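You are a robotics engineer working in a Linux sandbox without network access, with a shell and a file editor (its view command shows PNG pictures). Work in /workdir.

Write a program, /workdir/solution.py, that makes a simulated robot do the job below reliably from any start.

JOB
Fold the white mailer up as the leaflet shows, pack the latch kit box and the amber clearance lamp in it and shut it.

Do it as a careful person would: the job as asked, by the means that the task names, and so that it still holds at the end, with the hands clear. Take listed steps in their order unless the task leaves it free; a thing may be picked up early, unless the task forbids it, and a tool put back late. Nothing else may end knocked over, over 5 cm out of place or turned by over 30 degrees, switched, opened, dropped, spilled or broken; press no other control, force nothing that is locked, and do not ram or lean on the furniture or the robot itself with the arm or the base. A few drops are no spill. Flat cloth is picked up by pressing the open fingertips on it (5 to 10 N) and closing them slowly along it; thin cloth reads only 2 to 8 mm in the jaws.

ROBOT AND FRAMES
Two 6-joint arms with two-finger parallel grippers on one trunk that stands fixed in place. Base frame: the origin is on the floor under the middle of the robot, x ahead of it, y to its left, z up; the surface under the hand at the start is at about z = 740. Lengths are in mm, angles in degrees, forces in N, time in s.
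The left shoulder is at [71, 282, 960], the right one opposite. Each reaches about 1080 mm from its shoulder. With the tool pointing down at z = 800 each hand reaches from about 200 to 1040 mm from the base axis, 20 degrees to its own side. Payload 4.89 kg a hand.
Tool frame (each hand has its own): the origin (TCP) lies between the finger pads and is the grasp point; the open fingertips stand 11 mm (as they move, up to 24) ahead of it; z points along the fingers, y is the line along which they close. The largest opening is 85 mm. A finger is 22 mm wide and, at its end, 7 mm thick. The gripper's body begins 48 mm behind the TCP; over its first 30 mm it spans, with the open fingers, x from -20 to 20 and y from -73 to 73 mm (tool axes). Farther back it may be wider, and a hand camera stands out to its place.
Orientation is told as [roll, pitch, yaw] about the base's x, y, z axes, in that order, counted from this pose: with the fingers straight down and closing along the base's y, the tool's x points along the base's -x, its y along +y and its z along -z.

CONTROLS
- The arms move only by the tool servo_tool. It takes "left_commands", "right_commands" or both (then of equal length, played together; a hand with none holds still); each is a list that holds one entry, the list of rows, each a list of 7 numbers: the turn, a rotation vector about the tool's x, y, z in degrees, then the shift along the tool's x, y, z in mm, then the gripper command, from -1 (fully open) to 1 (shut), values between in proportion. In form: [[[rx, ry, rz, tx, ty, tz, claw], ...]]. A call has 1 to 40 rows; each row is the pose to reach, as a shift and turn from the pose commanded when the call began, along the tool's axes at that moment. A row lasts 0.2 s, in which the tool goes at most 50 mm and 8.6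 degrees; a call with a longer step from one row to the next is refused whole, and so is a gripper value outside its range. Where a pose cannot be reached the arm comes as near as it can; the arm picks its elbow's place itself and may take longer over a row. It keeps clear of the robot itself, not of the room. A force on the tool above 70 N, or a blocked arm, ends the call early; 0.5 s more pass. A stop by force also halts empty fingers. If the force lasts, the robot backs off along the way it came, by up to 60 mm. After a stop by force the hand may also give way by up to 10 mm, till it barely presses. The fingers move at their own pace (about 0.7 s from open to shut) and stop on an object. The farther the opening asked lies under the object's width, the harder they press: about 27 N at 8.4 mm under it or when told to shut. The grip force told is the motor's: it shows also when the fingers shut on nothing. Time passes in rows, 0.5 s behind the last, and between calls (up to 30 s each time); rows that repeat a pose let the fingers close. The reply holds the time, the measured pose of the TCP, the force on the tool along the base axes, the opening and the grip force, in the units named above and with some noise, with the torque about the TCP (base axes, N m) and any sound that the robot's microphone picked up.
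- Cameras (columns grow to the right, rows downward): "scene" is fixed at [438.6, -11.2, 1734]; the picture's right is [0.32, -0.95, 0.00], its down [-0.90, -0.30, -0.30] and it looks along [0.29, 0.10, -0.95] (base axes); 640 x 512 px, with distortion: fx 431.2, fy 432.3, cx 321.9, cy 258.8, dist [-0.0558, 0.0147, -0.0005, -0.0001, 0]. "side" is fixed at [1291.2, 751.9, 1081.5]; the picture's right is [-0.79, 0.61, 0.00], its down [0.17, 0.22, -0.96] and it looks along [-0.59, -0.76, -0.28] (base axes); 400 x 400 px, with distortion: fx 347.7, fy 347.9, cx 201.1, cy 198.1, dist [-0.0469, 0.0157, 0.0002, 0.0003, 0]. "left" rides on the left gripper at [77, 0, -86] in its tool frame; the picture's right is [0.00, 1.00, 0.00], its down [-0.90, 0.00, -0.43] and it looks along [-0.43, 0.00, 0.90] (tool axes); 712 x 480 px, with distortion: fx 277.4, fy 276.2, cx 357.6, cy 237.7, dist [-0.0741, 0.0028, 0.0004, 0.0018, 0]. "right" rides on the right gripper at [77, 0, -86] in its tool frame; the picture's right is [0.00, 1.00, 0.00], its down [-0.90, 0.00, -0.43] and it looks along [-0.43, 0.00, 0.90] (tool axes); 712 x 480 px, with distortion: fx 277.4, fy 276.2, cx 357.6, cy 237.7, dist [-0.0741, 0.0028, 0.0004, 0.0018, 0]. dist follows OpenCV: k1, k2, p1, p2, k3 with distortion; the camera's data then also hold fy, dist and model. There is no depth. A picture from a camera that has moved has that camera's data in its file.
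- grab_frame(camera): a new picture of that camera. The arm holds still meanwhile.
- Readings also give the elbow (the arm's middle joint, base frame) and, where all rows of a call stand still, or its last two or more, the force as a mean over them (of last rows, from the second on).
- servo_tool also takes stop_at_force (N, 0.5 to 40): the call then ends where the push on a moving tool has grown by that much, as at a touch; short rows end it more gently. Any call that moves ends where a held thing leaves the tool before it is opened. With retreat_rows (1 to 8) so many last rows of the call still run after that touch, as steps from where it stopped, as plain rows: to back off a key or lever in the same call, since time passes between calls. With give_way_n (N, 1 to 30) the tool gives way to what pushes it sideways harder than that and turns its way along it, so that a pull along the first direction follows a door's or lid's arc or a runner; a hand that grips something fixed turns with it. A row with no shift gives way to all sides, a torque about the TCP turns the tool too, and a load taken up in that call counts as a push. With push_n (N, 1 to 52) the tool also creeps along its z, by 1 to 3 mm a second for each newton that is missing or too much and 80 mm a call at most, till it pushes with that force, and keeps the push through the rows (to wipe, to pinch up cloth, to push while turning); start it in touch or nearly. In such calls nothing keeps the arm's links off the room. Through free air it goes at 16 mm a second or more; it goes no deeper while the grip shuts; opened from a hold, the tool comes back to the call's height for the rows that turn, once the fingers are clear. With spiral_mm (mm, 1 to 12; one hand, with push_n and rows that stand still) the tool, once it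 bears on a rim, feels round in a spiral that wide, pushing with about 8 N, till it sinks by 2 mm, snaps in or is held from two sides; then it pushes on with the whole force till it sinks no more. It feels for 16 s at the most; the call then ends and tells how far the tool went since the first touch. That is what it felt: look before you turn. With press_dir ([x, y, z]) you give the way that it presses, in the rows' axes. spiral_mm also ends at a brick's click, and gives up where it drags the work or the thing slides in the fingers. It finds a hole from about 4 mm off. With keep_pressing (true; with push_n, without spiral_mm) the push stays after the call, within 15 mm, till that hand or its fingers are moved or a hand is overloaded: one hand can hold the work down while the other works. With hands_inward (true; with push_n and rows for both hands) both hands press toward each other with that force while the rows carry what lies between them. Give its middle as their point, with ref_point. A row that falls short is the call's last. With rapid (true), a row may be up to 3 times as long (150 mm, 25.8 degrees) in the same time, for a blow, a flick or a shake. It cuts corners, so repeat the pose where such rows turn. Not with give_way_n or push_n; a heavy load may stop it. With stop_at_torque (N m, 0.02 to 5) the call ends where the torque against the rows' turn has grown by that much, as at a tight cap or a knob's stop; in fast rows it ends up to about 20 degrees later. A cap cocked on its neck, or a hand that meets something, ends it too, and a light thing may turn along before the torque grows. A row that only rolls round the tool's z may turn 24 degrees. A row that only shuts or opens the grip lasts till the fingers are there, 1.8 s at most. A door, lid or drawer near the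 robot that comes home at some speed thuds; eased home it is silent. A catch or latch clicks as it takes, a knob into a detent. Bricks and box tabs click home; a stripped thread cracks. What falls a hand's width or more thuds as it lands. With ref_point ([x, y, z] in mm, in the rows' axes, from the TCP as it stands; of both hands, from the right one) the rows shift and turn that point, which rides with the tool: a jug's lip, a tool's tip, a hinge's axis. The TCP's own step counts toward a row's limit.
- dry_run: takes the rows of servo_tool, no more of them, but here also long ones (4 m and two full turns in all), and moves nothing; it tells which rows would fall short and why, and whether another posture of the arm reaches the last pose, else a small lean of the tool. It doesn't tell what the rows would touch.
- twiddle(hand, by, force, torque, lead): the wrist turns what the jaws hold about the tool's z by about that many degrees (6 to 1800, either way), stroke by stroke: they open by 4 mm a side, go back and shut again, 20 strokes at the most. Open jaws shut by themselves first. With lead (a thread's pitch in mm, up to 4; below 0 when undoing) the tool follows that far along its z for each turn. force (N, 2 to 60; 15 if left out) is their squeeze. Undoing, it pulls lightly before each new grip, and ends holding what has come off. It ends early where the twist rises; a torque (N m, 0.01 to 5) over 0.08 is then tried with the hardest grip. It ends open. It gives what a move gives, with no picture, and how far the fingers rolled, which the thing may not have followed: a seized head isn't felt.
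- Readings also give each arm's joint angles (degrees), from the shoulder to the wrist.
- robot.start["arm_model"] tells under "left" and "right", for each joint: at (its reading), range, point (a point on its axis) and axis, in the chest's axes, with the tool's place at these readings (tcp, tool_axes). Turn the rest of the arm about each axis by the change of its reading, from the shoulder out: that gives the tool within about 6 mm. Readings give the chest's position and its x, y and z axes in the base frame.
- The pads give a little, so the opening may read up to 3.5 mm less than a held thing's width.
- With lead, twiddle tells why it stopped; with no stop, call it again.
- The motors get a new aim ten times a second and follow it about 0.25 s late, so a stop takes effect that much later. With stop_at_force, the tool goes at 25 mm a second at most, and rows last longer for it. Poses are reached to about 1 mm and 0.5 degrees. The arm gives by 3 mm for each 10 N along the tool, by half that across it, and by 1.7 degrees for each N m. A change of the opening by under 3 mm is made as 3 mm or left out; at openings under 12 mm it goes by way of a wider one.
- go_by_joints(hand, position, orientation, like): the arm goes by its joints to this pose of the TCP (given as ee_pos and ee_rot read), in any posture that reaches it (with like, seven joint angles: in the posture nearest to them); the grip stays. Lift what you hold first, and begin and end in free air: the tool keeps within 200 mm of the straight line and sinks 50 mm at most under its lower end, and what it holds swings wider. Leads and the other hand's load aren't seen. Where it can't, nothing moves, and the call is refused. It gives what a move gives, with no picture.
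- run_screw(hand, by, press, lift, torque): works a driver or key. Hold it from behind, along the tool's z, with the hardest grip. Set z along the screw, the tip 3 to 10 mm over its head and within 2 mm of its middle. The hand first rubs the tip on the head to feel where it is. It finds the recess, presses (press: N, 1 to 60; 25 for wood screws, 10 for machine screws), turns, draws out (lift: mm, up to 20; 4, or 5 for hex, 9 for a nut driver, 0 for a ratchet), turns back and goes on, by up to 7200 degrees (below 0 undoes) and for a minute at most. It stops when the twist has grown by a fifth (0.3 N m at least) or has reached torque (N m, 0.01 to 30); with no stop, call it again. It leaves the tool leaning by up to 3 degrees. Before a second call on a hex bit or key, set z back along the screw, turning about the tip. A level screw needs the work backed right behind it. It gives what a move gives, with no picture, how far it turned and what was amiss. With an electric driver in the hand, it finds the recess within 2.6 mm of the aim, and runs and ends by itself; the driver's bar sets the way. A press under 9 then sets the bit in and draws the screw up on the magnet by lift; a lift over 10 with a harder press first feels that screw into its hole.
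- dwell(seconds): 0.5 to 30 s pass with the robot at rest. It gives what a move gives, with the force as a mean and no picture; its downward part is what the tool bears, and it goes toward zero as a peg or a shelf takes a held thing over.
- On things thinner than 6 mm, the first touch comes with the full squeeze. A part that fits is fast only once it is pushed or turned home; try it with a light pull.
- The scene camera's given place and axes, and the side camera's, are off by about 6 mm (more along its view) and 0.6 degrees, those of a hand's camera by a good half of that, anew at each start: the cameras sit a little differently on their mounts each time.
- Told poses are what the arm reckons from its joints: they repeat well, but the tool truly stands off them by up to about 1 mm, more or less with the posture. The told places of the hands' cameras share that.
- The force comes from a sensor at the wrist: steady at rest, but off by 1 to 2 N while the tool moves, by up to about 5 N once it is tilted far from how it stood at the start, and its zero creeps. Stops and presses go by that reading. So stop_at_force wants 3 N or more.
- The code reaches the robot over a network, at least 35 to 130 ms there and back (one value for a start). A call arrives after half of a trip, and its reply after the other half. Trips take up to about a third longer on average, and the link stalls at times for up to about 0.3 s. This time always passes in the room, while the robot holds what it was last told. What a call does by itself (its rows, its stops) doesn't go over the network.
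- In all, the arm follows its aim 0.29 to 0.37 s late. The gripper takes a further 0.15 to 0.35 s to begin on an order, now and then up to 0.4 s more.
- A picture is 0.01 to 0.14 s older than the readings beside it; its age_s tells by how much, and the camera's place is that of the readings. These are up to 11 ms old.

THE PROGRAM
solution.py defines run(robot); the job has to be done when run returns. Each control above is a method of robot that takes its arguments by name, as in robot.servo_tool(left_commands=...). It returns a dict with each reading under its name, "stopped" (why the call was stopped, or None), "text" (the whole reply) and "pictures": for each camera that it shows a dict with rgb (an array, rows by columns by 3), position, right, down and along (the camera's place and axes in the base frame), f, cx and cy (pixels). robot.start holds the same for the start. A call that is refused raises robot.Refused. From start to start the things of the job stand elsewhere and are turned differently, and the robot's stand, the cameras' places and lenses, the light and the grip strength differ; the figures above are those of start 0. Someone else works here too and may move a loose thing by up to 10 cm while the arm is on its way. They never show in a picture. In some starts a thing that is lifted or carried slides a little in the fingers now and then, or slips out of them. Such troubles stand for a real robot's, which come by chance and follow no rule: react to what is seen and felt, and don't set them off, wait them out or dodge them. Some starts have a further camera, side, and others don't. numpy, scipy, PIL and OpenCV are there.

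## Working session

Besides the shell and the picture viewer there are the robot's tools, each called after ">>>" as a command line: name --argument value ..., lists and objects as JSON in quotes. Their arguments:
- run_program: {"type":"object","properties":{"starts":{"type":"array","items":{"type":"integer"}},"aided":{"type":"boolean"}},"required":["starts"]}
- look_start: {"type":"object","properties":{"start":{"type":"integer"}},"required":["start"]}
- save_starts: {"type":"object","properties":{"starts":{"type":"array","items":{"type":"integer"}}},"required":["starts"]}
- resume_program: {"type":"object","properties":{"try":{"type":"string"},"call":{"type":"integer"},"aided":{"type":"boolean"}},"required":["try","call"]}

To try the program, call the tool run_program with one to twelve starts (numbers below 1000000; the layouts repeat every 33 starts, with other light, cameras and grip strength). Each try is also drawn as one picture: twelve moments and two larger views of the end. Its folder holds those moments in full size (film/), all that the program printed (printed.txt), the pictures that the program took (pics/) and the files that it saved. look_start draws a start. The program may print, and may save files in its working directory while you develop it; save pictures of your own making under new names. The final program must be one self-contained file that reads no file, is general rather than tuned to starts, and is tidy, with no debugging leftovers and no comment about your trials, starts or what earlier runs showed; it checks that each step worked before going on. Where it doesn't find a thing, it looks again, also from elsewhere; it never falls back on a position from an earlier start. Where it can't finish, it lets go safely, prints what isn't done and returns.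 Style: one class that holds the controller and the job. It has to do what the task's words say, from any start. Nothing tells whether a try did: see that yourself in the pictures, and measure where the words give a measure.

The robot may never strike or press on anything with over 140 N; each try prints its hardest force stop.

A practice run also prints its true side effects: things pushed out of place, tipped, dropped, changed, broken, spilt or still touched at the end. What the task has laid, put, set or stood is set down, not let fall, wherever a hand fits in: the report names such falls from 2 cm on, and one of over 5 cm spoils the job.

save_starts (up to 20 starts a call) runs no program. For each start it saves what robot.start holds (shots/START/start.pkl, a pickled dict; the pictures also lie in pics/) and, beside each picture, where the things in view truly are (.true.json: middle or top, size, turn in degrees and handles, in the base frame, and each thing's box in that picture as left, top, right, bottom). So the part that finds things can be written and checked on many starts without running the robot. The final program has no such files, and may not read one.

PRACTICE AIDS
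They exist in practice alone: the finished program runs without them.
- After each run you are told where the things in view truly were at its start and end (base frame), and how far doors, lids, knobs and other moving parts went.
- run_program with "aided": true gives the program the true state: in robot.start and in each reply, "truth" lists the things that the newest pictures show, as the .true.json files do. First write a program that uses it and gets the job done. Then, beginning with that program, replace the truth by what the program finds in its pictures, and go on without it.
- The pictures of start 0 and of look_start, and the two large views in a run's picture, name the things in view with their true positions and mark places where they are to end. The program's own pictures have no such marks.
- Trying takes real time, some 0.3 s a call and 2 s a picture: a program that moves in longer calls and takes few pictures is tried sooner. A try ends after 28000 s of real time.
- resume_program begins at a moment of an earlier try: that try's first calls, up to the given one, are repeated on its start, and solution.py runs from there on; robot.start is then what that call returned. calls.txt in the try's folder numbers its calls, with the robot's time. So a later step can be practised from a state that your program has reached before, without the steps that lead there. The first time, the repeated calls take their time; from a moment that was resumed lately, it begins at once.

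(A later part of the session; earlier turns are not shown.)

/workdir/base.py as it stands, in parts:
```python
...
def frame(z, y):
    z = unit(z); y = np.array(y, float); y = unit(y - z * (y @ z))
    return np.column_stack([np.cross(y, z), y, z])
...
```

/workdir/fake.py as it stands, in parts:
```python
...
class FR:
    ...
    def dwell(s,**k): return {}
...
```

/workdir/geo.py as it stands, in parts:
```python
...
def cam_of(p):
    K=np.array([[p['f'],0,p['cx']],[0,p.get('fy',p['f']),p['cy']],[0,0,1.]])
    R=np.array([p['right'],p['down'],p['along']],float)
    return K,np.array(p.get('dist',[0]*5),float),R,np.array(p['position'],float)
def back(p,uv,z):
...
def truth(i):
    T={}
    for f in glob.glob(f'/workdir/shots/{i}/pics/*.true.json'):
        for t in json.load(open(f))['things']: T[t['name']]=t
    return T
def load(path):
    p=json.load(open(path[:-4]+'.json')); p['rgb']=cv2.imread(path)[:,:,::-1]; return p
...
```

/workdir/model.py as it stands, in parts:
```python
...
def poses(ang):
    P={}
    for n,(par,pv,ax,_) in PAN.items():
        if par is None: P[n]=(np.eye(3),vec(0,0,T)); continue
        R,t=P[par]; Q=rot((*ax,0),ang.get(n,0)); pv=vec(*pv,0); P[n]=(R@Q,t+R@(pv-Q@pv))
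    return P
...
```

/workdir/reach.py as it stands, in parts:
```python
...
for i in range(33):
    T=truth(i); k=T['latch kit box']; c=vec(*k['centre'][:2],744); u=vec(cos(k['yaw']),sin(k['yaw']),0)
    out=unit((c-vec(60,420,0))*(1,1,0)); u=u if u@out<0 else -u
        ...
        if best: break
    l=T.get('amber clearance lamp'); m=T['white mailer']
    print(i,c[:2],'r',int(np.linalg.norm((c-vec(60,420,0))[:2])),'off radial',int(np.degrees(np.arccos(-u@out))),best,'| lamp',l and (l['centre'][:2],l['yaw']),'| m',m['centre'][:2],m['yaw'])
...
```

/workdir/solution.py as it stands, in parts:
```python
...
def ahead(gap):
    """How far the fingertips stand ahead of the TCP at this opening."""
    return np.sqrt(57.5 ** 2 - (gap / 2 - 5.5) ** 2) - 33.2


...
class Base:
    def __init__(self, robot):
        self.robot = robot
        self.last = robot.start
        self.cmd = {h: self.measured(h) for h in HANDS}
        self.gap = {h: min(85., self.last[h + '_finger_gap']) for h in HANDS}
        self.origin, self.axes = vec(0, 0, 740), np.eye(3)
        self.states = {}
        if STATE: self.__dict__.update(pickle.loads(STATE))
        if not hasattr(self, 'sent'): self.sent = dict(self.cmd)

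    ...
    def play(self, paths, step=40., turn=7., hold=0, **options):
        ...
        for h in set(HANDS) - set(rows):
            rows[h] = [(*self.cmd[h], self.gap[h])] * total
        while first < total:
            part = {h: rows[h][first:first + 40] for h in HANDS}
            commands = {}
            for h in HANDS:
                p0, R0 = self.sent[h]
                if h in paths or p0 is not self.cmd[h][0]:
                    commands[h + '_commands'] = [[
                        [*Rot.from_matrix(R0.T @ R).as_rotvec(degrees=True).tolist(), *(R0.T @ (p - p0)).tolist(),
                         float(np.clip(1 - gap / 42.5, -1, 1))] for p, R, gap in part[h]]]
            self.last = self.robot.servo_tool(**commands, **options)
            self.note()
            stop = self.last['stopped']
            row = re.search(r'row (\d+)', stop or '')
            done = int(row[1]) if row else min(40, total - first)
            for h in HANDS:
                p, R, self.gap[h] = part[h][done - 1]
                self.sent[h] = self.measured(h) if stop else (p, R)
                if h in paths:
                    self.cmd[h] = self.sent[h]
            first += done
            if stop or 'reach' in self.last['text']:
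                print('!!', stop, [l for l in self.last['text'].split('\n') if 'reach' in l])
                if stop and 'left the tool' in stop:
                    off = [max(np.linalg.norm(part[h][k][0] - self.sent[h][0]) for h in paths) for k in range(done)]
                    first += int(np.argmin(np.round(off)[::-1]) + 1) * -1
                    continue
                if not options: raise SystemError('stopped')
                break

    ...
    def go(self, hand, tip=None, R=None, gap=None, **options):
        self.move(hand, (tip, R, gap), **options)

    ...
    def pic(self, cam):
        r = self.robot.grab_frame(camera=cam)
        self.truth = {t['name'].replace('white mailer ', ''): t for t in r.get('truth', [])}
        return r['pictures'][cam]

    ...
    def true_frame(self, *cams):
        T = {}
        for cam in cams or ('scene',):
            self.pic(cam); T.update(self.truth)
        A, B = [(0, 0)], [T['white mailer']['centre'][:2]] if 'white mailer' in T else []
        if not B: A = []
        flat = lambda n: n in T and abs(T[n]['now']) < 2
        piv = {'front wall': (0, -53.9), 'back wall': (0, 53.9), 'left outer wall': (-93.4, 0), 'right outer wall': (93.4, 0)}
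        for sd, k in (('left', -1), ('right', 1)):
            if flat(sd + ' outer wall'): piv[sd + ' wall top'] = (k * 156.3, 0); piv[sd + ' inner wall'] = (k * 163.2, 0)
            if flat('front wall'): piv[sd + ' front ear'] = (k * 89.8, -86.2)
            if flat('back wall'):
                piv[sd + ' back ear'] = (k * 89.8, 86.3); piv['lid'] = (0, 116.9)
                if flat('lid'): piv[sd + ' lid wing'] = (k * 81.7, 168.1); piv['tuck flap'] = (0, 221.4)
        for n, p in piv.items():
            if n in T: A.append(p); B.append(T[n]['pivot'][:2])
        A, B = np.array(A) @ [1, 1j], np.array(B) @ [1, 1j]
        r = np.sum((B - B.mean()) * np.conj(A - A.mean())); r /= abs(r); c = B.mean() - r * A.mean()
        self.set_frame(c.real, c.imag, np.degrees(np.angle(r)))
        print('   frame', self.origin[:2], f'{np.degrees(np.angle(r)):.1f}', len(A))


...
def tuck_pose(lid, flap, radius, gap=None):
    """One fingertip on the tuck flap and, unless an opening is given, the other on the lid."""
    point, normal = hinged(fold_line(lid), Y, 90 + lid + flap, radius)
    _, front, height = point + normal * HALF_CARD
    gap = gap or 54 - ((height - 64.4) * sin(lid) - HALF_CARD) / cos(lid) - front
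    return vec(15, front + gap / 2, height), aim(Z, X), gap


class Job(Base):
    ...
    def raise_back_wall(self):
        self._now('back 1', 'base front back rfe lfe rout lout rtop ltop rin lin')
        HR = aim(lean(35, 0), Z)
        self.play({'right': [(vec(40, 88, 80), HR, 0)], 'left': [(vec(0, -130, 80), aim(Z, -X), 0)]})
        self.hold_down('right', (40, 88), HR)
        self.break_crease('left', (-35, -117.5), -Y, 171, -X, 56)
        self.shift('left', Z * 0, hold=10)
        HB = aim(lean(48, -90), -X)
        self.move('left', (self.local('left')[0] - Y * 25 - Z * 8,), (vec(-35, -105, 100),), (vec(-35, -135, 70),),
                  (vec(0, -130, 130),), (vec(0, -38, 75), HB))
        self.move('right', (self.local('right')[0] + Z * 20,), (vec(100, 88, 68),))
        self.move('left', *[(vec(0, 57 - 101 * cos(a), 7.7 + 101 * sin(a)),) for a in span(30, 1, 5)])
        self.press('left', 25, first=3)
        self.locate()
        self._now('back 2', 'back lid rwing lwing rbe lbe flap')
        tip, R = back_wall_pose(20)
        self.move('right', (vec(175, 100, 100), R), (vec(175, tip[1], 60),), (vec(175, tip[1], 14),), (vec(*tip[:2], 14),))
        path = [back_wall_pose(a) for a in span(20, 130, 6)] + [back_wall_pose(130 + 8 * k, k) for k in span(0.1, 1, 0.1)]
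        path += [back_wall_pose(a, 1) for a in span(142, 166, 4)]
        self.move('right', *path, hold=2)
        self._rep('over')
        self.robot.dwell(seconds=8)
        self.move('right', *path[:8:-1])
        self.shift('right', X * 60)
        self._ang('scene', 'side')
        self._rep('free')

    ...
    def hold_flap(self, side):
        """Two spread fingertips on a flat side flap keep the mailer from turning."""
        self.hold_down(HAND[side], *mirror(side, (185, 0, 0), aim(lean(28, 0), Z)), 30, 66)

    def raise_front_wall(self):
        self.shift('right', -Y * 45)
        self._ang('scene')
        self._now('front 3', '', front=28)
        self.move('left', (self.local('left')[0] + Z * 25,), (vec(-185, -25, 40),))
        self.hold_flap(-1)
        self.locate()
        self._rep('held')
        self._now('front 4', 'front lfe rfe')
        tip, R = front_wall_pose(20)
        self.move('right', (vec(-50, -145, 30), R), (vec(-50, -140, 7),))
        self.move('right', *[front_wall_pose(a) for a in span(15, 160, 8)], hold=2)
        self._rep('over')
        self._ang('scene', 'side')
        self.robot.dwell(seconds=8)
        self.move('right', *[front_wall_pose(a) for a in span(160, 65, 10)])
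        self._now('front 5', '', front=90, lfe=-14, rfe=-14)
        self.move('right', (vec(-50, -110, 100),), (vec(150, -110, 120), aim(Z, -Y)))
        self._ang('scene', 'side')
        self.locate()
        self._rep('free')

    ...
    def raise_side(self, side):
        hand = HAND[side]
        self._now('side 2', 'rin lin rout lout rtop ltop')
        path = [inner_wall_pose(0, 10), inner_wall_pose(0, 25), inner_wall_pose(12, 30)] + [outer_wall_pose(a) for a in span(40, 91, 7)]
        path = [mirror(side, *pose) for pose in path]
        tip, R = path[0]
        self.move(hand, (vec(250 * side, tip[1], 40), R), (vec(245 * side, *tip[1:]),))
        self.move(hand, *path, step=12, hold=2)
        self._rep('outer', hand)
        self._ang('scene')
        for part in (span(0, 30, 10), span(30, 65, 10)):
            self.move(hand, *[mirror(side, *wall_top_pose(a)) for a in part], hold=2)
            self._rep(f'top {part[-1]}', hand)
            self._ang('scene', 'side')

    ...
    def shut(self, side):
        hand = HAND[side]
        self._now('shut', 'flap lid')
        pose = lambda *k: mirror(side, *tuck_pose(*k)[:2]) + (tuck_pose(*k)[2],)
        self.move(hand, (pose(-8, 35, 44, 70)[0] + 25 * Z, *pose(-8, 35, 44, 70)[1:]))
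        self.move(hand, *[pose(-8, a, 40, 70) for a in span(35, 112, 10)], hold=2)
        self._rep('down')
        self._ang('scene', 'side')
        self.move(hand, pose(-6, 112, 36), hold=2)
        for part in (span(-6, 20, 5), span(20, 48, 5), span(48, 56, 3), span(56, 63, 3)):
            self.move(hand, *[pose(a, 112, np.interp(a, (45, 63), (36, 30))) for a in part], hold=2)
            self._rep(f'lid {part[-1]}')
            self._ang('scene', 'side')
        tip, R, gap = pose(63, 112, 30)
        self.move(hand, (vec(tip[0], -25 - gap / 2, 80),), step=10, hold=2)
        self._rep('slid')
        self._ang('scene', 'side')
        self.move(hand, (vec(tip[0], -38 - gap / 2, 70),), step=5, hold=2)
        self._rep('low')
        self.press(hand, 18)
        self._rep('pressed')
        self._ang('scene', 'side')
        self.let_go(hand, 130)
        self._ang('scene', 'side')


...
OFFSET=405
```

View /workdir/v/a.png

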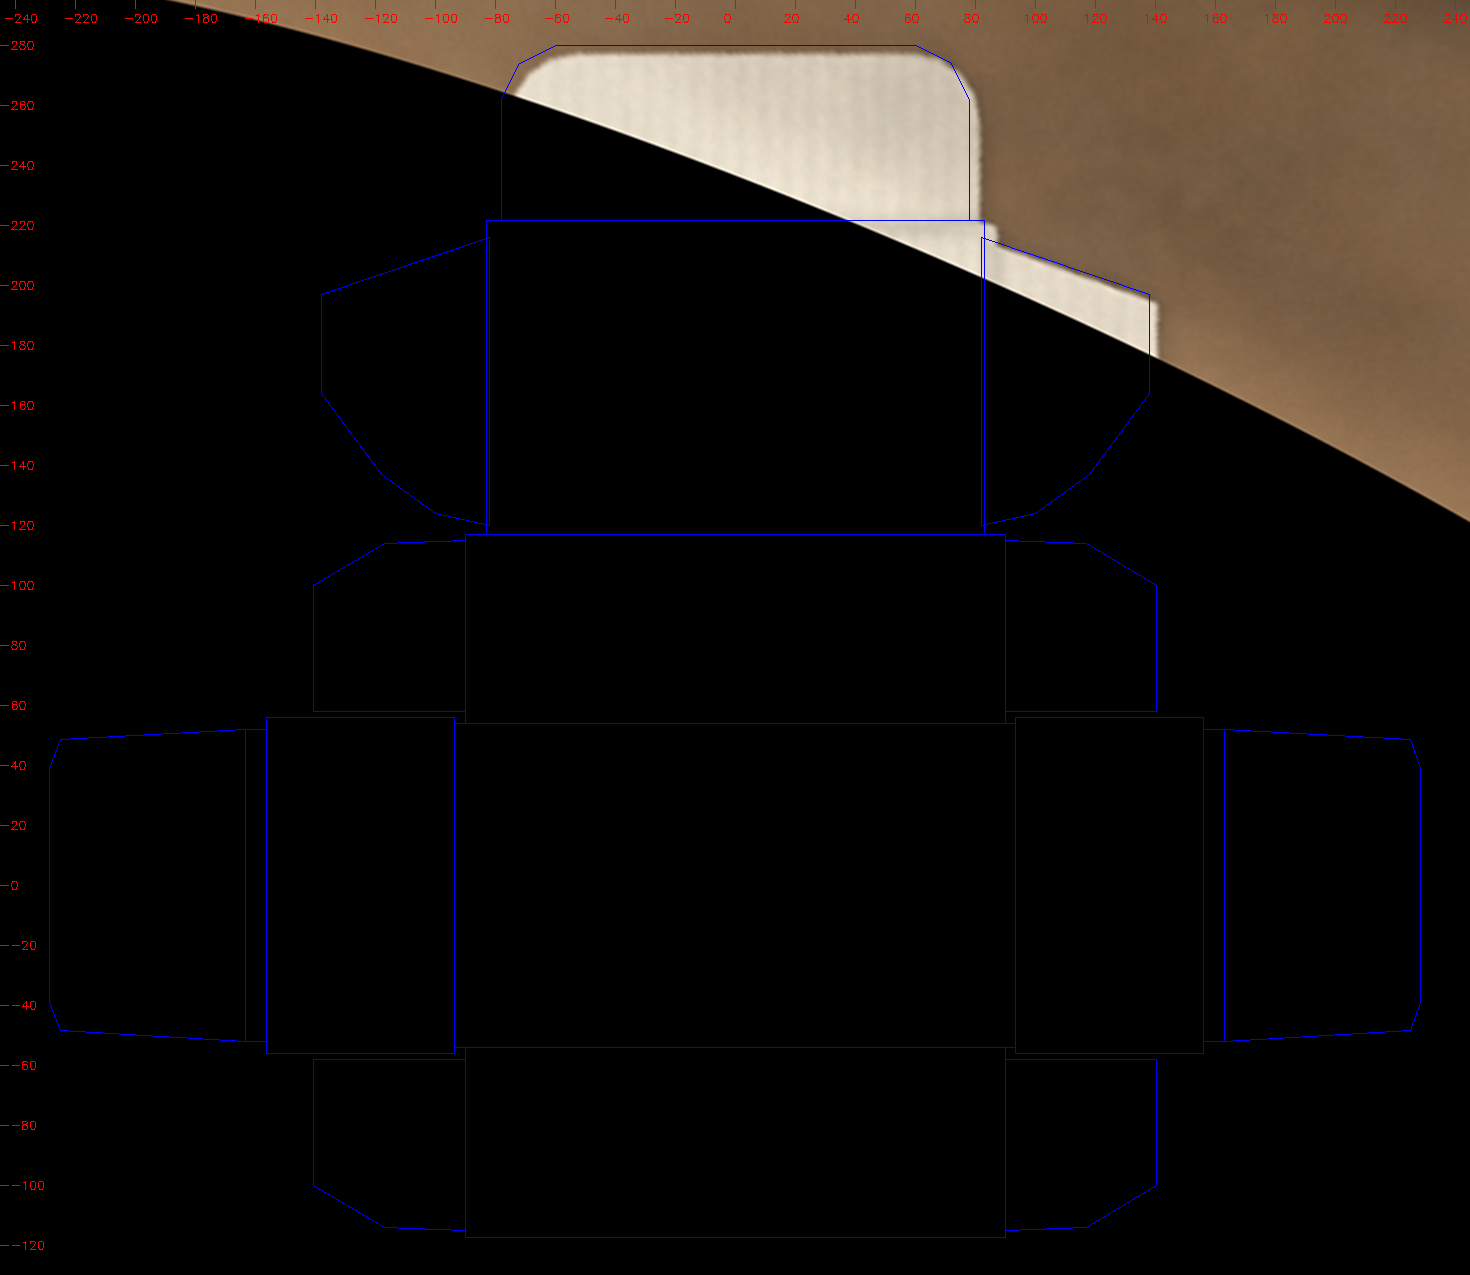

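```bash
cd /workdir && cat > main.py <<'EOF'
"""Folds the white mailer up, packs the latch kit box and the amber clearance lamp in it and shuts it.

Places are given in the mailer's frame: the origin is on the bench under the middle of its floor, x runs to its right,
y towards its lid, z up. A pose is (middle of the fingertips, tool axes, opening). Poses are written for the right
hand (side 1) and mirrored for the left (side -1). Folded card springs back, so every crease is overbent and held.
"""
import re

import cv2
import numpy as np
from scipy.spatial.transform import Rotation

X, Y, Z = np.eye(3)
HAND = {-1: 'left', 1: 'right'}
END = {-1: 'front', 1: 'back'}
HALF_CARD = 1.4
PAD = np.array([(x, y, z) for x in (-11, 11) for y, z in ((-6.5, 0), (6.5, 0), (-12.5, -6.5), (12.5, -6.5))])

# Each thing: the side that takes it, its width, the size and the heights of its coloured part, its x in the mailer.
KIT, LAMP = 'latch kit box', 'amber clearance lamp'
THINGS = {KIT: dict(side=-1, width=48, size=(85, 48), heights=(0, 18), slot=-18, gate=(-225, -20), aside=(-290, 130)),
          LAMP: dict(side=1, width=36, size=(82, 29), heights=(8, 17), slot=24, gate=(130, -150), aside=(170, -205))}


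def vec(*parts):
    return np.array(parts, float)


def unit(v):
    return v / np.linalg.norm(v, axis=-1, keepdims=True)


def sin(degrees):
    return np.sin(np.radians(degrees))


def cos(degrees):
    return np.cos(np.radians(degrees))


def rot(axis, degrees):
    return Rotation.from_rotvec(axis * degrees, degrees=True).as_matrix()


def span(first, last, step):
    return np.linspace(first, last, int(np.ceil(abs(last - first) / step)) + 1)


def lean(tilt, heading=0.):
    """The direction `tilt` off upright, towards `heading` (0 right, 90 back)."""
    return vec(sin(tilt) * cos(heading), sin(tilt) * sin(heading), cos(tilt))


def aim(wrist, camera):
    """Tool axes with the wrist lying towards `wrist` and the hand's camera towards `camera`."""
    z = -unit(wrist)
    x = unit(camera - z * (camera @ z))
    return np.column_stack([x, np.cross(z, x), z])


def mirror(side, tip=None, axes=None, gap=None):
    """A pose of the right hand, carried over to the given side; what is left out stays as it is."""
    flip = np.diag([side, 1., 1.])
    return None if tip is None else flip @ tip, None if axes is None else flip @ axes @ np.diag([1., side, 1.]), gap


def ahead(gap):
    """How far the fingertips stand ahead of the TCP at this opening."""
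    return np.sqrt(57.5 ** 2 - (gap / 2 - 5.5) ** 2) - 33.2


def sag(axes, gap=0.):
    """How far the lowest corner of the pads lies under the middle of the fingertips."""
    return -np.min((PAD + np.sign(PAD) * (0, gap / 2, 0)) @ axes[2])


def hinged(pivot, out, angle, radius):
    """The point at `radius` on a panel that lay flat towards `out` and is raised by `angle`, and its outer normal."""
    return pivot + radius * (cos(angle) * out + sin(angle) * Z), sin(angle) * out - cos(angle) * Z


def against(point, normal, axes):
    """The pose in which the shut fingers touch the face of a panel whose middle plane holds `point`."""
    return point + normal * (HALF_CARD + np.max(-PAD @ axes.T @ normal)), axes


def draw_panels():
    """The blank's panels, parents first: parent, a point of the crease, the crease's axis, outline."""
    def whole(half):
        return half + [(-x, y) for x, y in half[::-1]]

    def tall(half):
        return half + [(x, -y) for x, y in half[::-1]]

    panels = {
        'floor': (None, 0 * X, X, whole([(93.4, -54), (93.4, 54)])),
        'front wall': ('floor', -54 * Y, -X, whole([(4, -107.8), (8, -110.7), (10.5, -117.5), (90, -117.5), (90, -54)])),
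        'back wall': ('floor', 54 * Y, X, whole([(90, 54), (90, 117)])),
        'lid': ('back wall', 117 * Y, X, whole([(82, 117), (82, 221.5)])),
        'tuck flap': ('lid', 221.5 * Y, X, whole([(78, 221.5), (78, 258), (75, 269), (67, 277), (56, 280)]))}
    ear = [(90, 58), (140.5, 58), (140.5, 100), (117, 114), (90, 115)]
    for side, hand in HAND.items():
        for name, parent, outline in (
                ('front ear', 'front wall', [(x, -y) for x, y in ear]),
                ('back ear', 'back wall', ear),
                ('outer wall', 'floor', tall([(93.4, 56), (156.3, 56)])),
                ('wall top', f'{hand} outer wall', tall([(156.3, 52), (163.2, 52)])),
                ('inner wall', f'{hand} wall top',
                 tall([(163.2, 52), (225, 48.5), (225, 39), (228.5, 39), (228.5, 18), (225, 18)])),
                ('wing', 'lid', [(82, 120), (100, 124), (118, 137), (138, 164), (138, 197), (82, 216)])):
            panels[f'{hand} {name}'] = parent, side * outline[0][0] * X, -side * Y, [(side * x, y) for x, y in outline]
    return panels


PANELS = draw_panels()
NAMES = list(PANELS)
READY = vec(190, -60, 150), aim(lean(15), -Y), 0.
UPRIGHT = rot(X, 5) @ aim(Z, -Y)
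PACKING = aim(lean(20, -90), -Y)

# Ways to keep the mailer still: the spot that is pressed, tool axes, opening, force, and the way in to the spot.
HOLDS = {'back wall': (vec(40, 88, 2.8), aim(lean(35), Z), 0, 25, vec(0, 0, 60)),
         'floor': (vec(45, -16, 2.8), aim(lean(45), Z), 0, 35, vec(0, -30, 45)),
         'side flap': (vec(185, 0, 2.8), aim(lean(28), Z), 66, 30, vec(0, -25, 45)),
         'astride': (vec(90, -18, 2.8), UPRIGHT, 70, 30, vec(0, 0, 90)),
         'ridge': (vec(97, -14, 61), aim(lean(25), X), 50, 25, vec(30, -10, 35))}


class MailerJob:
    def __init__(self, robot):
        self.robot, self.last = robot, robot.start
        self.origin, self.yaw = vec(700, 0, 740), -90.
        self.wanted = {side: self.measured(side) for side in HAND}
        self.sent = dict(self.wanted)
        self.gap = {side: min(85., self.opening(side)) for side in HAND}
        self.folds = dict.fromkeys(PANELS, 0.)
        self.mounts = {camera: np.zeros(6) for camera in ('left', 'right', 'scene')}
        self.holding = self.carrying = self.goal = None
        self.clicks = 0
        self.chart_blank()

    # ---------------------------------------------------------------- moving and feeling

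    @property
    def axes(self):
        return rot(Z, self.yaw)

    def local(self, point):
        return (point - self.origin) @ self.axes

    def measured(self, side):
        """The TCP and the tool axes in the base frame."""
        turn = Rotation.from_euler('xyz', self.last[HAND[side] + '_ee_rot'], degrees=True).as_matrix()
        return vec(*self.last[HAND[side] + '_ee_pos']), turn @ np.diag([-1., 1., -1.])

    def opening(self, side):
        return self.last[HAND[side] + '_finger_gap']

    def force(self, side):
        return vec(*self.last[HAND[side] + '_force']) @ self.axes

    def pose(self, side, measured=False):
        tcp, axes = self.measured(side) if measured else self.wanted[side]
        return self.local(tcp + axes[:, 2] * ahead(self.gap[side])), self.axes.T @ axes, self.gap[side]

    def to_base(self, tip, axes, gap):
        axes = self.axes @ axes
        return self.origin + self.axes @ tip - axes[:, 2] * ahead(gap), axes, gap

    def row(self, side, tcp, axes, gap):
        start, start_axes = self.sent[side]
        turn = Rotation.from_matrix(start_axes.T @ axes).as_rotvec(degrees=True)
        return [*turn.tolist(), *((tcp - start) @ start_axes).tolist(), float(np.clip(1 - gap / 42.5, -1, 1))]

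    def divide(self, paths, step):
        """Cuts equally long lists of poses, one for each side, into rows that the arms can follow."""
        now = {side: self.pose(side) for side in paths}
        rows = []
        for targets in zip(*paths.values()):
            legs, count = {}, 1
            for side, target in zip(paths, targets):
                old = now[side]
                new = now[side] = [a if b is None else b for a, b in zip(old, (*target, None, None))]
                swing = Rotation.from_matrix(old[1].T @ new[1]).as_rotvec(degrees=True)
                way, angle = np.linalg.norm(new[0] - old[0]), np.linalg.norm(swing)
                count = max(count, way / step, (way + angle / 2) / 42, angle / 7)
                legs[side] = old, new[0] - old[0], swing, new[2] - old[2]
            count = int(np.ceil(count - 1e-6))
            rows += [{side: self.to_base(tip + k * shift, axes @ rot(swing, k), gap + k * change)
                      for side, ((tip, axes, gap), shift, swing, change) in legs.items()}
                     for k in np.arange(1, count + 1) / count]
        return rows

    def play(self, paths, step=40., hold=0, **options):
        """Runs the hands through their poses. A stop takes the push off an idle hand, which is then put on again."""
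        rows = self.divide(paths, step)
        rows += rows[-1:] * hold
        while rows:
            idle = {side: (*self.wanted[side], self.gap[side]) for side in HAND
                    if self.wanted[side] is not self.sent[side]}
            part = [{**idle, **row} for row in rows[:40]]
            self.last = self.robot.servo_tool(**options, **{
                HAND[side] + '_commands': [[self.row(side, *row[side]) for row in part]] for side in part[0]})
            self.clicks += len(re.findall('click', ' '.join(re.findall('heard:.*', self.last['text']))))
            stop = self.last['stopped']
            self._reply()
            if not stop:
                for side, (tcp, axes, self.gap[side]) in part[-1].items():
                    self.wanted[side] = self.sent[side] = tcp, axes
                if 'reach' in self.last['text']:
                    raise RuntimeError('a pose is out of reach')
                rows = rows[40:]
                continue
            self.sent = {side: self.measured(side) for side in HAND}
            number = re.search(r'row (\d+)', stop)
            part = part[:int(number[1])] if number else part
            for side in paths:
                self.wanted[side], self.gap[side] = self.sent[side], part[-1][side][2]
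            if 'as was asked' in stop:
                return
            if self.carrying or 'left the tool' not in stop:
                raise RuntimeError(stop)
            off = [sum(np.linalg.norm(row[side][0] - self.sent[side][0])
                       + 200 * np.linalg.norm(row[side][1] - self.sent[side][1]) for side in paths) for row in part]
            nearest = len(off) - 1 - int(np.argmin(off[::-1]))
            rows = rows[nearest:nearest + 1] * 3 + rows[nearest + 1:]

    def move(self, side, *poses, **options):
        self.play({side: poses}, **options)

    def work(self, side, *poses, **options):
        """Like move, for poses that are written for the right hand."""
        self.move(side, *[mirror(side, *pose) for pose in poses], **options)

    def both(self, *poses, **options):
        self.play({side: [mirror(side, *pose) for pose in poses] for side in HAND}, **options)

    def shift(self, side, by, **options):
        self.move(side, (self.pose(side)[0] + by,), **options)

    def grip(self, side, gap):
        self.move(side, (None, None, gap), hold=4)

    def feel_to(self, side, tip, newtons=8., slack=4.):
        """Goes slowly to `tip` and stops at a touch, which may come at most `slack` early."""
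        self.move(side, (tip,), step=5, stop_at_force=newtons)
        if np.linalg.norm(self.pose(side)[0] - tip) > slack:
            raise RuntimeError(f'something is in the way of the {HAND[side]} hand')

    def press(self, side, newtons, way=-Z, first=3., feel=2., limit=18.):
        """Leans on what lies just ahead with about this force, and tells whether the force was reached."""
        self.shift(side, 0 * way, hold=2)
        zero, push, depth, gone = self.force(side), 0., first, 0.
        while push < 0.85 * newtons and gone < limit:
            self.shift(side, way * depth, step=1.5, hold=2)
            push, gone = (zero - self.force(side)) @ way, gone + depth
            depth = feel if push < 3 else np.clip((newtons - push) / 4.5, 0.7, 5.)
        return push > 0.7 * newtons

    def reaches(self, side, *poses):
        reply = self.robot.dry_run(**{HAND[side] + '_commands': [[self.row(side, *self.to_base(*p)) for p in poses]]})
        return 'fall short' not in reply['text']

    def withdraw(self, side, *way):
        """Takes a hand along `way` and back to its waiting pose, from where its camera sees the mailer."""
        self.work(side, *way, READY[:1], READY, hold=2)
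        self.wanted[side] = self.sent[side] = self.measured(side)

    def stand_clear(self):
        """Takes both hands out of the scene camera's view of the bench."""
        spots = {-1: vec(450, 480, 1000), 1: vec(400, -380, 1000)}
        self.play({side: [(self.local(spot), aim(Z, -X @ self.axes), 0)] for side, spot in spots.items()}, hold=2)

    def hold(self, side, how):
        """Has one hand keep the mailer still and the other wait, and finds the mailer again."""
        if self.holding == (side, how):
            return
        self.release()
        spot, axes, gap, newtons, way_in = HOLDS[how]
        tip = spot + Z * sag(axes, gap)
        self.work(side, (None, axes, gap), (tip + way_in,), (tip + Z * min(way_in[2], 30),))
        self.holding = side, how
        self.work(side, (tip + Z,), step=8)
        if not self.press(side, newtons):
            raise RuntimeError(f'the {HAND[side]} hand finds nothing to hold down')
        self._log('held')
        self.locate()

    def release(self):
        if self.holding:
            (side, _), self.holding = self.holding, None
            x, y, z = self.pose(side)[0]
            self.withdraw(side, (vec(x * side, y, max(z + 30, 95)),))

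    def recover(self):
        """Sets down what is carried and draws both hands back from whatever they were doing."""
        if self.carrying:
            side, self.carrying = THINGS[self.carrying]['side'], None
            if self.opening(side) > self.gap[side] + 3:
                self.move(side, (self.pose(side)[0] * (1, 1, 0) + 3 * Z,), step=5, stop_at_force=5)
        busy = [side for side in HAND if not self.holding or side != self.holding[0]]
        for side in busy:
            self.grip(side, min(85, self.opening(side) + 12))
            tip, axes, _ = self.pose(side)
            tip = tip - 40 * axes[:, 2]
            self.withdraw(side, (tip * (side, 1, 1),), (vec(tip[0] * side, tip[1], max(tip[2], 120)),))
        self.release()

    # ---------------------------------------------------------------- seeing

    def chart_blank(self):
        """Draws the flat blank's map of panel numbers, and sets points along the outlines of the panels."""
        self.chart = np.full((1000, 1000), -1., 'f4')
        marks = []
        for number, (*_, outline) in enumerate(PANELS.values()):
            corners = vec(*outline)
            cv2.fillPoly(self.chart, [np.int32(corners * 2 + (500, 300))], number)
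            sense = np.sign(cv2.contourArea(corners.astype('f4'), True))
            for a, b in zip(corners, np.roll(corners, -1, 0)):
                length, (dx, dy) = np.linalg.norm(b - a), unit(b - a) * sense
                for k in span(0, 1, 4 / length)[1:-1]:
                    marks.append((number, *(a + k * (b - a)), 0, dy, -dx, 0))
        marks = vec(*marks)
        self.mark_panel, self.mark_at, self.mark_out = marks[:, 0].astype(int), marks[:, 1:4], marks[:, 4:]
        self.mark_cut = self.panel_at(self.mark_at + 1.2 * self.mark_out) < 0
        self.swings = np.eye(len(PANELS), dtype=bool)
        for number, (parent, *_) in enumerate(PANELS.values()):
            if parent:
                self.swings[number] |= self.swings[NAMES.index(parent)]

    def panel_at(self, flat):
        column, row = np.clip(flat[:, :2] * 2 + (500, 300), 0, 999).astype(int).T
        return self.chart[row, column]

    @staticmethod
    def fold_up(folds):
        """Each panel's turn and shift, from the flat blank to the mailer with these crease angles."""
        placed = {None: (np.eye(3), HALF_CARD * Z)}
        for name, (parent, pivot, axis, _) in PANELS.items():
            (turn, shift), own = placed[parent], rot(axis, folds[name])
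            placed[name] = turn @ own, shift + turn @ (pivot - own @ pivot)
        return [np.array(part) for part in zip(*[placed[name] for name in PANELS])]

    def look(self, camera):
        """A new picture with its maps: how white each pixel is against the brown bench, how bright, how like a thing."""
        view = dict(self.robot.grab_frame(camera=camera)['pictures'][camera], camera=camera)
        red, _, blue = cv2.split(cv2.GaussianBlur(view['rgb'].astype('f4'), (0, 0), 0.7) + 1)
        tint, lit = blue / red, red > 0.5 * np.percentile(red, 80)
        neutral = np.percentile(tint[lit], 92)
        bench = lit & (tint < 0.8 * neutral) & (tint > 0.45 * neutral)
        brown, level = (np.median(part[bench]) if bench.any() else 1. for part in (tint, red))
        view.update({'white': (blue - brown * red) / level, 'bright': red / level, 'tint': tint / brown,
                     KIT: np.float32((tint > 2.4 * brown) & (blue > 0.25 * level)),
                     LAMP: np.float32((tint < 0.55 * brown) & (red > 0.5 * level))})
        return view

    def eye(self, view):
        """The camera's place and its axes (as rows) in the mailer's frame, with its mount's error taken out."""
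        mount = self.mounts[view['camera']]
        axes = vec(view['right'], view['down'], view['along'])
        return self.local(view['position'] + mount[:3] @ axes), rot(mount[3:], -1) @ axes @ self.axes

    def read(self, view, points, *maps):
        """The maps' values where these points show; not a number outside the picture."""
        eye, axes = self.eye(view)
        x, y, depth = np.moveaxis((points - eye) @ axes.T, -1, 0)
        depth = np.maximum(depth, 1.)
        x, y = x / depth, y / depth
        (k1, k2, p1, p2, k3), r2 = view.get('dist', [0] * 5), x * x + y * y
        radial = 1 + r2 * (k1 + r2 * (k2 + r2 * k3))
        u = view['cx'] + view['f'] * (x * radial + 2 * p1 * x * y + p2 * (r2 + 2 * x * x))
        v = view['cy'] + view.get('fy', view['f']) * (y * radial + 2 * p2 * x * y + p1 * (r2 + 2 * y * y))
        u, v = (np.where(r2 < 3, part, -9).astype('f4') for part in (u, v))
        return [cv2.remap(view[name], u, v, cv2.INTER_LINEAR, borderValue=np.nan) for name in maps]

    def first_hit(self, eye, points, turns, shifts):
        """The panel that the ray from the eye through each point meets first, or -1."""
        nearest, which = np.full(len(points), np.inf), np.full(len(points), -1)
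        for number, (turn, shift) in enumerate(zip(turns, shifts)):
            start, rays = (eye - shift) @ turn, (points - eye) @ turn
            reach = (np.sign(start[2]) * HALF_CARD - start[2]) / (rays[:, 2] + 1e-9)
            hit = (self.panel_at(start + reach[:, None] * rays) == number) & (reach > 0) & (reach < nearest)
            nearest[hit], which[hit] = reach[hit], number
        return which

    def match(self, view, folds, reach, chosen=slice(None)):
        """Seeks the white faces' rims where they should show: against the bench, or along a cut edge of the card.

        Gives for each such point: its panel, place, direction across the rim, millimetres per pixel, the rim's
        offset (not a number where none is within `reach`), and whether bench shows where card should be.
        """
        eye, axes = self.eye(view)
        turns, shifts = self.fold_up(folds)
        panel, cut = self.mark_panel[chosen], self.mark_cut[chosen]
        points = np.einsum('nij,nj->ni', turns[panel], self.mark_at[chosen]) + shifts[panel]
        out = np.einsum('nij,nj->ni', turns[panel], self.mark_out[chosen])
        face = turns[panel][:, :, 2]
        face = face * np.sign(np.sum(face * (eye - points), 1))[:, None]
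        points = points + HALF_CARD * face
        across = unit(np.cross(points - eye, np.cross(face, out)) + 1e-9)
        across *= np.sign(np.sum(across * out, 1))[:, None]
        depth = np.maximum((points - eye) @ axes[2], 1.)
        pixel = depth ** 1.5 / np.linalg.norm(points - eye, axis=1) ** 0.5 / view['f']
        inner, outer, beyond = (self.first_hit(eye, points + across * way[:, None], turns, shifts)
                                for way in (-2.5 * pixel, 2.5 * pixel, 2.5 * pixel + 2.5))
        cut_shows = cut & (-2 * HALF_CARD * np.sum(face * across, 1) > 2 * pixel)
        shows = (inner == panel) & (depth > 40) & ((outer < 0) & (beyond < 0) | cut_shows)
        panel, points, across, pixel = panel[shows], points[shows], across[shows], pixel[shows]
        if not len(panel):
            return panel, points, across, pixel, pixel, pixel > 0
        ways = pixel[:, None] * np.arange(-25, 26)
        white, bright = self.read(view, points[:, None] + across[:, None] * ways[..., None], 'white', 'bright')
        inside, outside = (white[:, :-4] + white[:, 1:-3]) / 2, (white[:, 3:-1] + white[:, 4:]) / 2
        before, drop, after = ((inside - outside)[:, k:k + 45] for k in range(3))
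        rim = (drop >= before) & (drop > after) & (inside[:, 1:-1] > 0.1) & (drop > 0.45 * inside[:, 1:-1])
        rim &= bright[:, 5:-1] > 0.3
        ways = ways[:, 3:-3] + pixel[:, None] * (after - before) / np.maximum(4 * drop - 2 * (before + after), 1e-6)
        ways = np.where(rim & (np.abs(ways) < np.maximum(reach, 1.2 * pixel)[:, None]), ways, np.inf)
        offset = ways[np.arange(len(ways)), np.abs(ways).argmin(1)]
        bare = (np.abs(white[:, 19:23]) < 0.05).all(1) & (bright[:, 21] > 0.5)
        return panel, points, across, pixel, np.where(np.isfinite(offset), offset, np.nan), bare

    def fit(self, views, reaches=(10, 6, 3, 2, 2), calibrate=False):
        """Fits the mailer's place, and on request the cameras' mounts, to the pictures; tells whether it sits well."""
        lying = ~(self.swings @ np.array([angle != 0 for angle in self.folds.values()]))
        mounts = np.r_[[3.5] * 3, [0.4] * 3, [3.5] * 3, [0.4] * 3, [8] * 3, [0.7] * 3] * (1 if calibrate else 1e-4)
        spread = np.r_[30, 30, 10, 1e-4, np.where(lying, 0.3, 4.)[1:], mounts]
        total, folds = np.zeros(len(spread)), dict(self.folds)
        for reach in reaches:
            normal, pull, hits, misses = np.diag(spread ** -2), -total / spread ** 2, 0, 0
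            turns, shifts = self.fold_up(folds)
            for view in views:
                panel, points, across, pixel, offset, bare = self.match(view, folds, reach)
                found = np.isfinite(offset)
                panel, points, across, pixel, offset = (part[found] for part in (panel, points, across, pixel, offset))
                hits, misses = hits + found.sum(), misses + (bare & ~found).sum()
                slopes = np.zeros((len(points), len(spread)))
                slopes[:, :3] = np.c_[across[:, :2], np.radians(np.cross(points, across)[:, 2])]
                for number, (_, pivot, axis, _) in enumerate(PANELS.values()):
                    moment = np.cross(points - turns[number] @ pivot - shifts[number], across) @ turns[number] @ axis
                    slopes[:, 3 + number] = np.radians(moment) * self.swings[panel, number]
                eye, axes = self.eye(view)
                first = 3 + len(PANELS) + 6 * list(self.mounts).index(view['camera'])
                slopes[:, first:first + 6] = -np.c_[across @ axes.T, np.radians(np.cross(points - eye, across) @ axes.T)]
                weight = 0.3 / (0.5 + (0.5 * pixel) ** 2) / (1 + (offset / np.maximum(reach / 3, pixel / 2)) ** 2)
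                normal += slopes.T @ (slopes * weight[:, None])
                pull += slopes.T @ (offset * weight)
            change = np.linalg.solve(normal, pull)
            total += change
            self.origin, self.yaw = self.origin + self.axes[:, :2] @ change[:2], self.yaw + change[2]
            folds = {name: angle + more for (name, angle), more in zip(folds.items(), change[3:])}
            for mount, more in zip(self.mounts.values(), change[-18:].reshape(3, 6)):
                mount += more
        doubt = np.sqrt(np.diag(np.linalg.inv(normal))[:3])
        self._fitted(folds, hits, misses, doubt, total)
        return hits > 40 and misses < 0.25 * hits and (doubt < (1, 1, 0.6)).all()

    def bench_plane(self, centre, half, cell, height=0.):
        """A square of points at one height, as rows along y and columns along x."""
        x, y = np.meshgrid(*[np.arange(-half, half + 1, cell) + middle for middle in centre[:2]])
        return np.dstack([x, y, np.full_like(x, height)])

    def search(self, view, cell=4.):
        """Looks for the mailer's outline all over the bench in front of the robot."""
        plane = self.bench_plane(self.local(vec(750, 100, 0)), 600, cell)
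        white, bright = self.read(view, plane, 'white', 'bright')
        signs = np.float32(white > 0.12) - np.float32((np.abs(white) < 0.06) & (bright > 0.4))
        eye, (turns, shifts) = self.eye(view)[0], self.fold_up(self.folds)
        corners = [np.c_[outline, np.zeros(len(outline))] @ turn.T + shift
                   for (*_, outline), turn, shift in zip(PANELS.values(), turns, shifts)]
        best = -np.inf,
        for yaw in np.arange(-180, 180, 3.):
            shadow = np.zeros((161, 161), 'f4')
            for points in corners:
                points = eye + (points @ rot(Z, yaw).T - eye) * eye[2] / (eye[2] - points[:, 2:])
                cv2.fillPoly(shadow, [np.int32(np.round(points[:, :2] / cell + 80))], 1)
            ring = cv2.dilate(shadow, np.ones((9, 9))) - shadow
            scores = cv2.matchTemplate(signs, shadow / shadow.sum() - ring / ring.sum(), cv2.TM_CCORR)
            _, score, _, (column, row) = cv2.minMaxLoc(scores)
            if score > best[0]:
                best = score, yaw, plane[row + 80, column + 80]
        self._note('search', best)
        if best[0] > 1:
            self.origin, self.yaw = self.origin + self.axes @ best[2], self.yaw + best[1]
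        return best[0] > 1

    def survey(self):
        """Finds the mailer anew, wherever it is, from above with the arms out of the way."""
        self.stand_clear()
        for _ in range(3):
            view = self.look('scene')
            if self.search(view):
                self.fit([view])
                return view
        raise RuntimeError('the mailer is not to be seen')

    def locate(self):
        """Brings the mailer's place up to date, and gives the pictures that were used."""
        before = self.origin, self.yaw
        views = [self.look(camera) for camera in self.mounts]
        if self.fit(views) or self.fit(views, (20, 14, 10, 6, 3, 2)):
            return views
        self.origin, self.yaw = before
        raise RuntimeError('the mailer is not where it was')

    def angle_of(self, name, views, angles):
        """The angle of one crease that agrees best with the pictures, or None if they do not show it."""
        chosen = self.swings[self.mark_panel, NAMES.index(name)]
        scores = []
        for angle in angles:
            matches = [self.match(view, {**self.folds, name: angle}, 2., chosen) for view in views]
            scores.append(sum(np.isfinite(offset).sum() - 0.5 * bare.sum() for *_, offset, bare in matches))
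        scores = np.convolve(np.pad(scores, 1, 'edge'), (0.25, 0.5, 0.25), 'valid')
        self._scanned(name, angles, scores)
        return angles[scores.argmax()] if scores.max() - np.median(scores) >= 6 else None

    def check(self, name, expected, least, most):
        """Tells whether a crease has come to rest between these angles."""
        self.folds[name] = expected
        angle = self.angle_of(name, self.locate(), span(-20, 130, 2.5))
        if angle is not None:
            self.folds[name] = angle
        return angle is not None and least <= angle <= most

    def spot(self, view, thing, centre, half, cell, bottom=0.):
        """The middle and the long direction of a thing whose underside is at `bottom`, or None.

        Its coloured part is an upright prism, so its footprint is what shows in colour at both of its heights.
        """
        planes = [self.bench_plane(centre, half, cell, bottom + height) for height in THINGS[thing]['heights']]
        kernel = np.ones((2 * int(3 / cell) + 1,) * 2)
        masks = [np.uint8(self.read(view, plane, thing)[0] > 0.5) for plane in planes]
        mask = np.minimum(*[cv2.morphologyEx(mask, cv2.MORPH_CLOSE, kernel) for mask in masks])
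        best = 16, None
        for contour in cv2.findContours(cv2.morphologyEx(mask, cv2.MORPH_OPEN, kernel),
                                        cv2.RETR_EXTERNAL, cv2.CHAIN_APPROX_SIMPLE)[0]:
            middle, size, angle = cv2.minAreaRect(contour)
            angle += 90 * (size[1] > size[0])
            misfit = np.abs((np.sort(size)[::-1] + 1) * cell - THINGS[thing]['size']).sum()
            self._note('blob', thing, (np.sort(size)[::-1] + 1) * cell) if misfit < 40 else 0
            if misfit < best[0]:
                best = misfit, (vec(*(planes[0][0, 0, :2] + vec(*middle) * cell), 0), vec(cos(angle), sin(angle), 0))
        return best[1]

    def find(self, thing):
        """Looks for a thing on the bench: from above, then with the arms out of the way, then from the hands."""
        for camera in ('scene', 'scene', HAND[THINGS[thing]['side']], HAND[-THINGS[thing]['side']]):
            if camera != 'scene':
                self.both((vec(230, -20, 260), aim(lean(20, 90), -Y), 85), hold=2)
            seen = self.spot(self.look(camera), thing, self.local(vec(780, 100, 0)), 560, 2.)
            if seen:
                return seen
            self.stand_clear()
        raise RuntimeError(f'the {thing} is not to be seen')

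    # ---------------------------------------------------------------- laying the blank ready

    def choose_place(self):
        """Picks a place for the folding: in good reach of both hands, with free bench all round."""
        view, cell, yaw = self.survey(), 4., -100.
        plane = self.bench_plane(self.local(vec(700, 50, 0)), 600, cell)
        tint, bright = self.read(view, plane, 'tint', 'bright')
        free = np.uint8((np.abs(tint - 1) < 0.2) & (bright > 0.4))
        loose = np.uint8(self.panel_at(plane.reshape(-1, 3)).reshape(free.shape) >= 0)
        for thing in THINGS:
            seen = self.spot(view, thing, self.local(vec(780, 100, 0)), 560, 2.)
            loose |= np.linalg.norm(plane - seen[0], axis=2) < 50 if seen else False
        free = cv2.morphologyEx(free | cv2.dilate(loose, np.ones((7, 7))), cv2.MORPH_CLOSE, np.ones((5, 5)))
        room = cv2.distanceTransform(free, cv2.DIST_L2, 5) * cell
        needs = vec((-240, 0, 35), (-228, -50, 15), (-50, -145, 35), (-140, -100, 20), (240, 0, 60), (78, 275, 85),
                    (175, 190, 90), (*THINGS[LAMP]['aside'], 60))
        places = self.bench_plane(vec(670, 40), 100, 5., self.origin[2]).reshape(-1, 3)
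        spots = self.local(places[:, None] + needs * (1, 1, 0) @ rot(Z, yaw).T)
        column, row = np.moveaxis(np.round((spots - plane[0, 0])[..., :2] / cell).astype(int), -1, 0)
        lack = np.maximum(needs[:, 2] - room[row, column], 0)
        cost = (lack ** 2).sum(1) + 0.03 * ((places[:, :2] - (680, 30)) ** 2).sum(1)
        self.goal = places[cost.argmin()], yaw
        self._note('goal', self.goal, lack[cost.argmin()])
        return True

    def clear_lamp(self):
        """Lays the lamp beside the chosen place, unless it lies there already."""
        place, yaw = self.goal
        aside = self.local(place + rot(Z, yaw) @ vec(*THINGS[LAMP]['aside'], 0)) * (1, 1, 0)
        if np.linalg.norm(self.find(LAMP)[0] - aside) > 30:
            self.pick(LAMP, self.find(LAMP))
            self.lay_down(LAMP, aside)
            self.stand_clear()
        return np.linalg.norm(self.find(LAMP)[0] - aside) < 30

    def drag_blank(self):
        """Slides the flat blank to the chosen place under a fingertip of each hand."""
        place, yaw = self.goal
        for passes in range(6):
            self.survey()
            way, turn = self.local(place) * (1, 1, 0), (yaw - self.yaw + 180) % 360 - 180
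            self._note('drag', way, turn)
            if passes and np.linalg.norm(way) < 12 and abs(turn) < 3:
                return True
            turn, near = np.clip(1.1 * turn, -48, 48), -X @ self.axes
            right = rot(Z, -turn / 2) @ (-Y @ self.axes)
            axes = {side: aim(Z + 0.2 * side * right + 0.15 * near, near) for side in HAND}
            tips = {side: vec(0, 40, 2 * HALF_CARD + sag(axes[side])) + 130 * side * right for side in HAND}
            self.play({side: [(tips[side] + 110 * Z, axes[side], 0), (tips[side] + 25 * Z,)] for side in HAND})
            self.play({side: [(tips[side] + 4 * Z,)] for side in HAND}, step=8)
            if not all([self.press(side, 8) for side in HAND]):
                raise RuntimeError('the fingers do not reach the blank')
            self.origin = self.origin + Z * np.mean([self.pose(side, True)[0][2] - tips[side][2] for side in HAND])
            self._log('pressed')
            tips = {side: self.pose(side)[0] for side in HAND}
            self.play({side: [(way * k + rot(Z, turn * k ** 1.5) @ tips[side],) for k in span(0, 1, 0.04)]
                       for side in HAND}, hold=2)
            self._log('dragged')
            self.play({side: [(self.pose(side)[0] + 100 * Z,)] for side in HAND})
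        return False

    def calibrate(self):
        """Finds out how the cameras sit on their mounts, from several views of the flat blank."""
        views = [self.survey()]
        for pose in ((vec(130, 0, 220), aim(lean(25, 60), -Y), 85), (vec(125, 30, 140), aim(lean(8), X), 85), READY):
            self.both(pose, hold=3)
            views += [self.look(hand) for hand in HAND.values()]
        self.mounts = {camera: np.zeros(6) for camera in self.mounts}
        return self.fit(views, (22, 16, 10, 6, 3, 2, 2), calibrate=True)

    # ---------------------------------------------------------------- folding

    def break_crease(self, side, edge, out, radius, camera, angle, newtons):
        """Leans a fingertip on the free edge of a flat panel and takes the edge up with it, round the crease."""
        start = vec(*edge, 0) + out * 12
        self.move(side, (start + 60 * Z, aim(Z, camera), 0), (start + 25 * Z,))
        self.move(side, (start + Z,), step=8)
        self.press(side, 3, first=2., feel=1.)
        bench = self.pose(side, True)[0][2]
        self.move(side, (start + Z * (bench - 0.3),))
        if bench > 1.8 or not self.press(side, newtons, -out, first=5., feel=1.5):
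            raise RuntimeError('the finger does not find the edge of the card')
        self._note('edge', self.pose(side, True)[0] @ out - 6.5 - vec(*edge, 0) @ out, bench)
        first = self.pose(side)[0]
        angles = np.r_[np.degrees(vec(1.5, 3, 5, 8) / radius), span(np.degrees(11 / radius), angle, 300 / radius)]
        self.move(side, *[(first - out * (radius * (1 - cos(a)) + min(0.15 * a, 1.2 + 0.03 * a)) + Z * radius * sin(a),)
                          for a in angles], hold=2)
        self._log('arc')

    def overbend(self, side, path, back):
        """Pushes a panel along `path`, lets the crease set, and follows the panel back over the last `back` poses."""
        self.work(side, *path, hold=2)
        self._log('over', 1)
        self.last = self.robot.dwell(seconds=8)
        self.work(side, *path[:-back - 1:-1])

    @staticmethod
    def back_wall_pose(angle, inward=0.):
        """Behind the right wing, or `inward` on the way from there to the back wall, which is raised by `angle`."""
        radius = np.interp(inward, (0.4, 1), (np.interp(angle, (50, 110), (128, 108)), 48))
        pivot = vec(np.interp(inward, (0, 0.5), (108, 50)), 54, HALF_CARD)
        return against(*hinged(pivot, Y, angle, radius), aim(lean(np.interp(inward, (0, 0.6), (60, 10))), Z))

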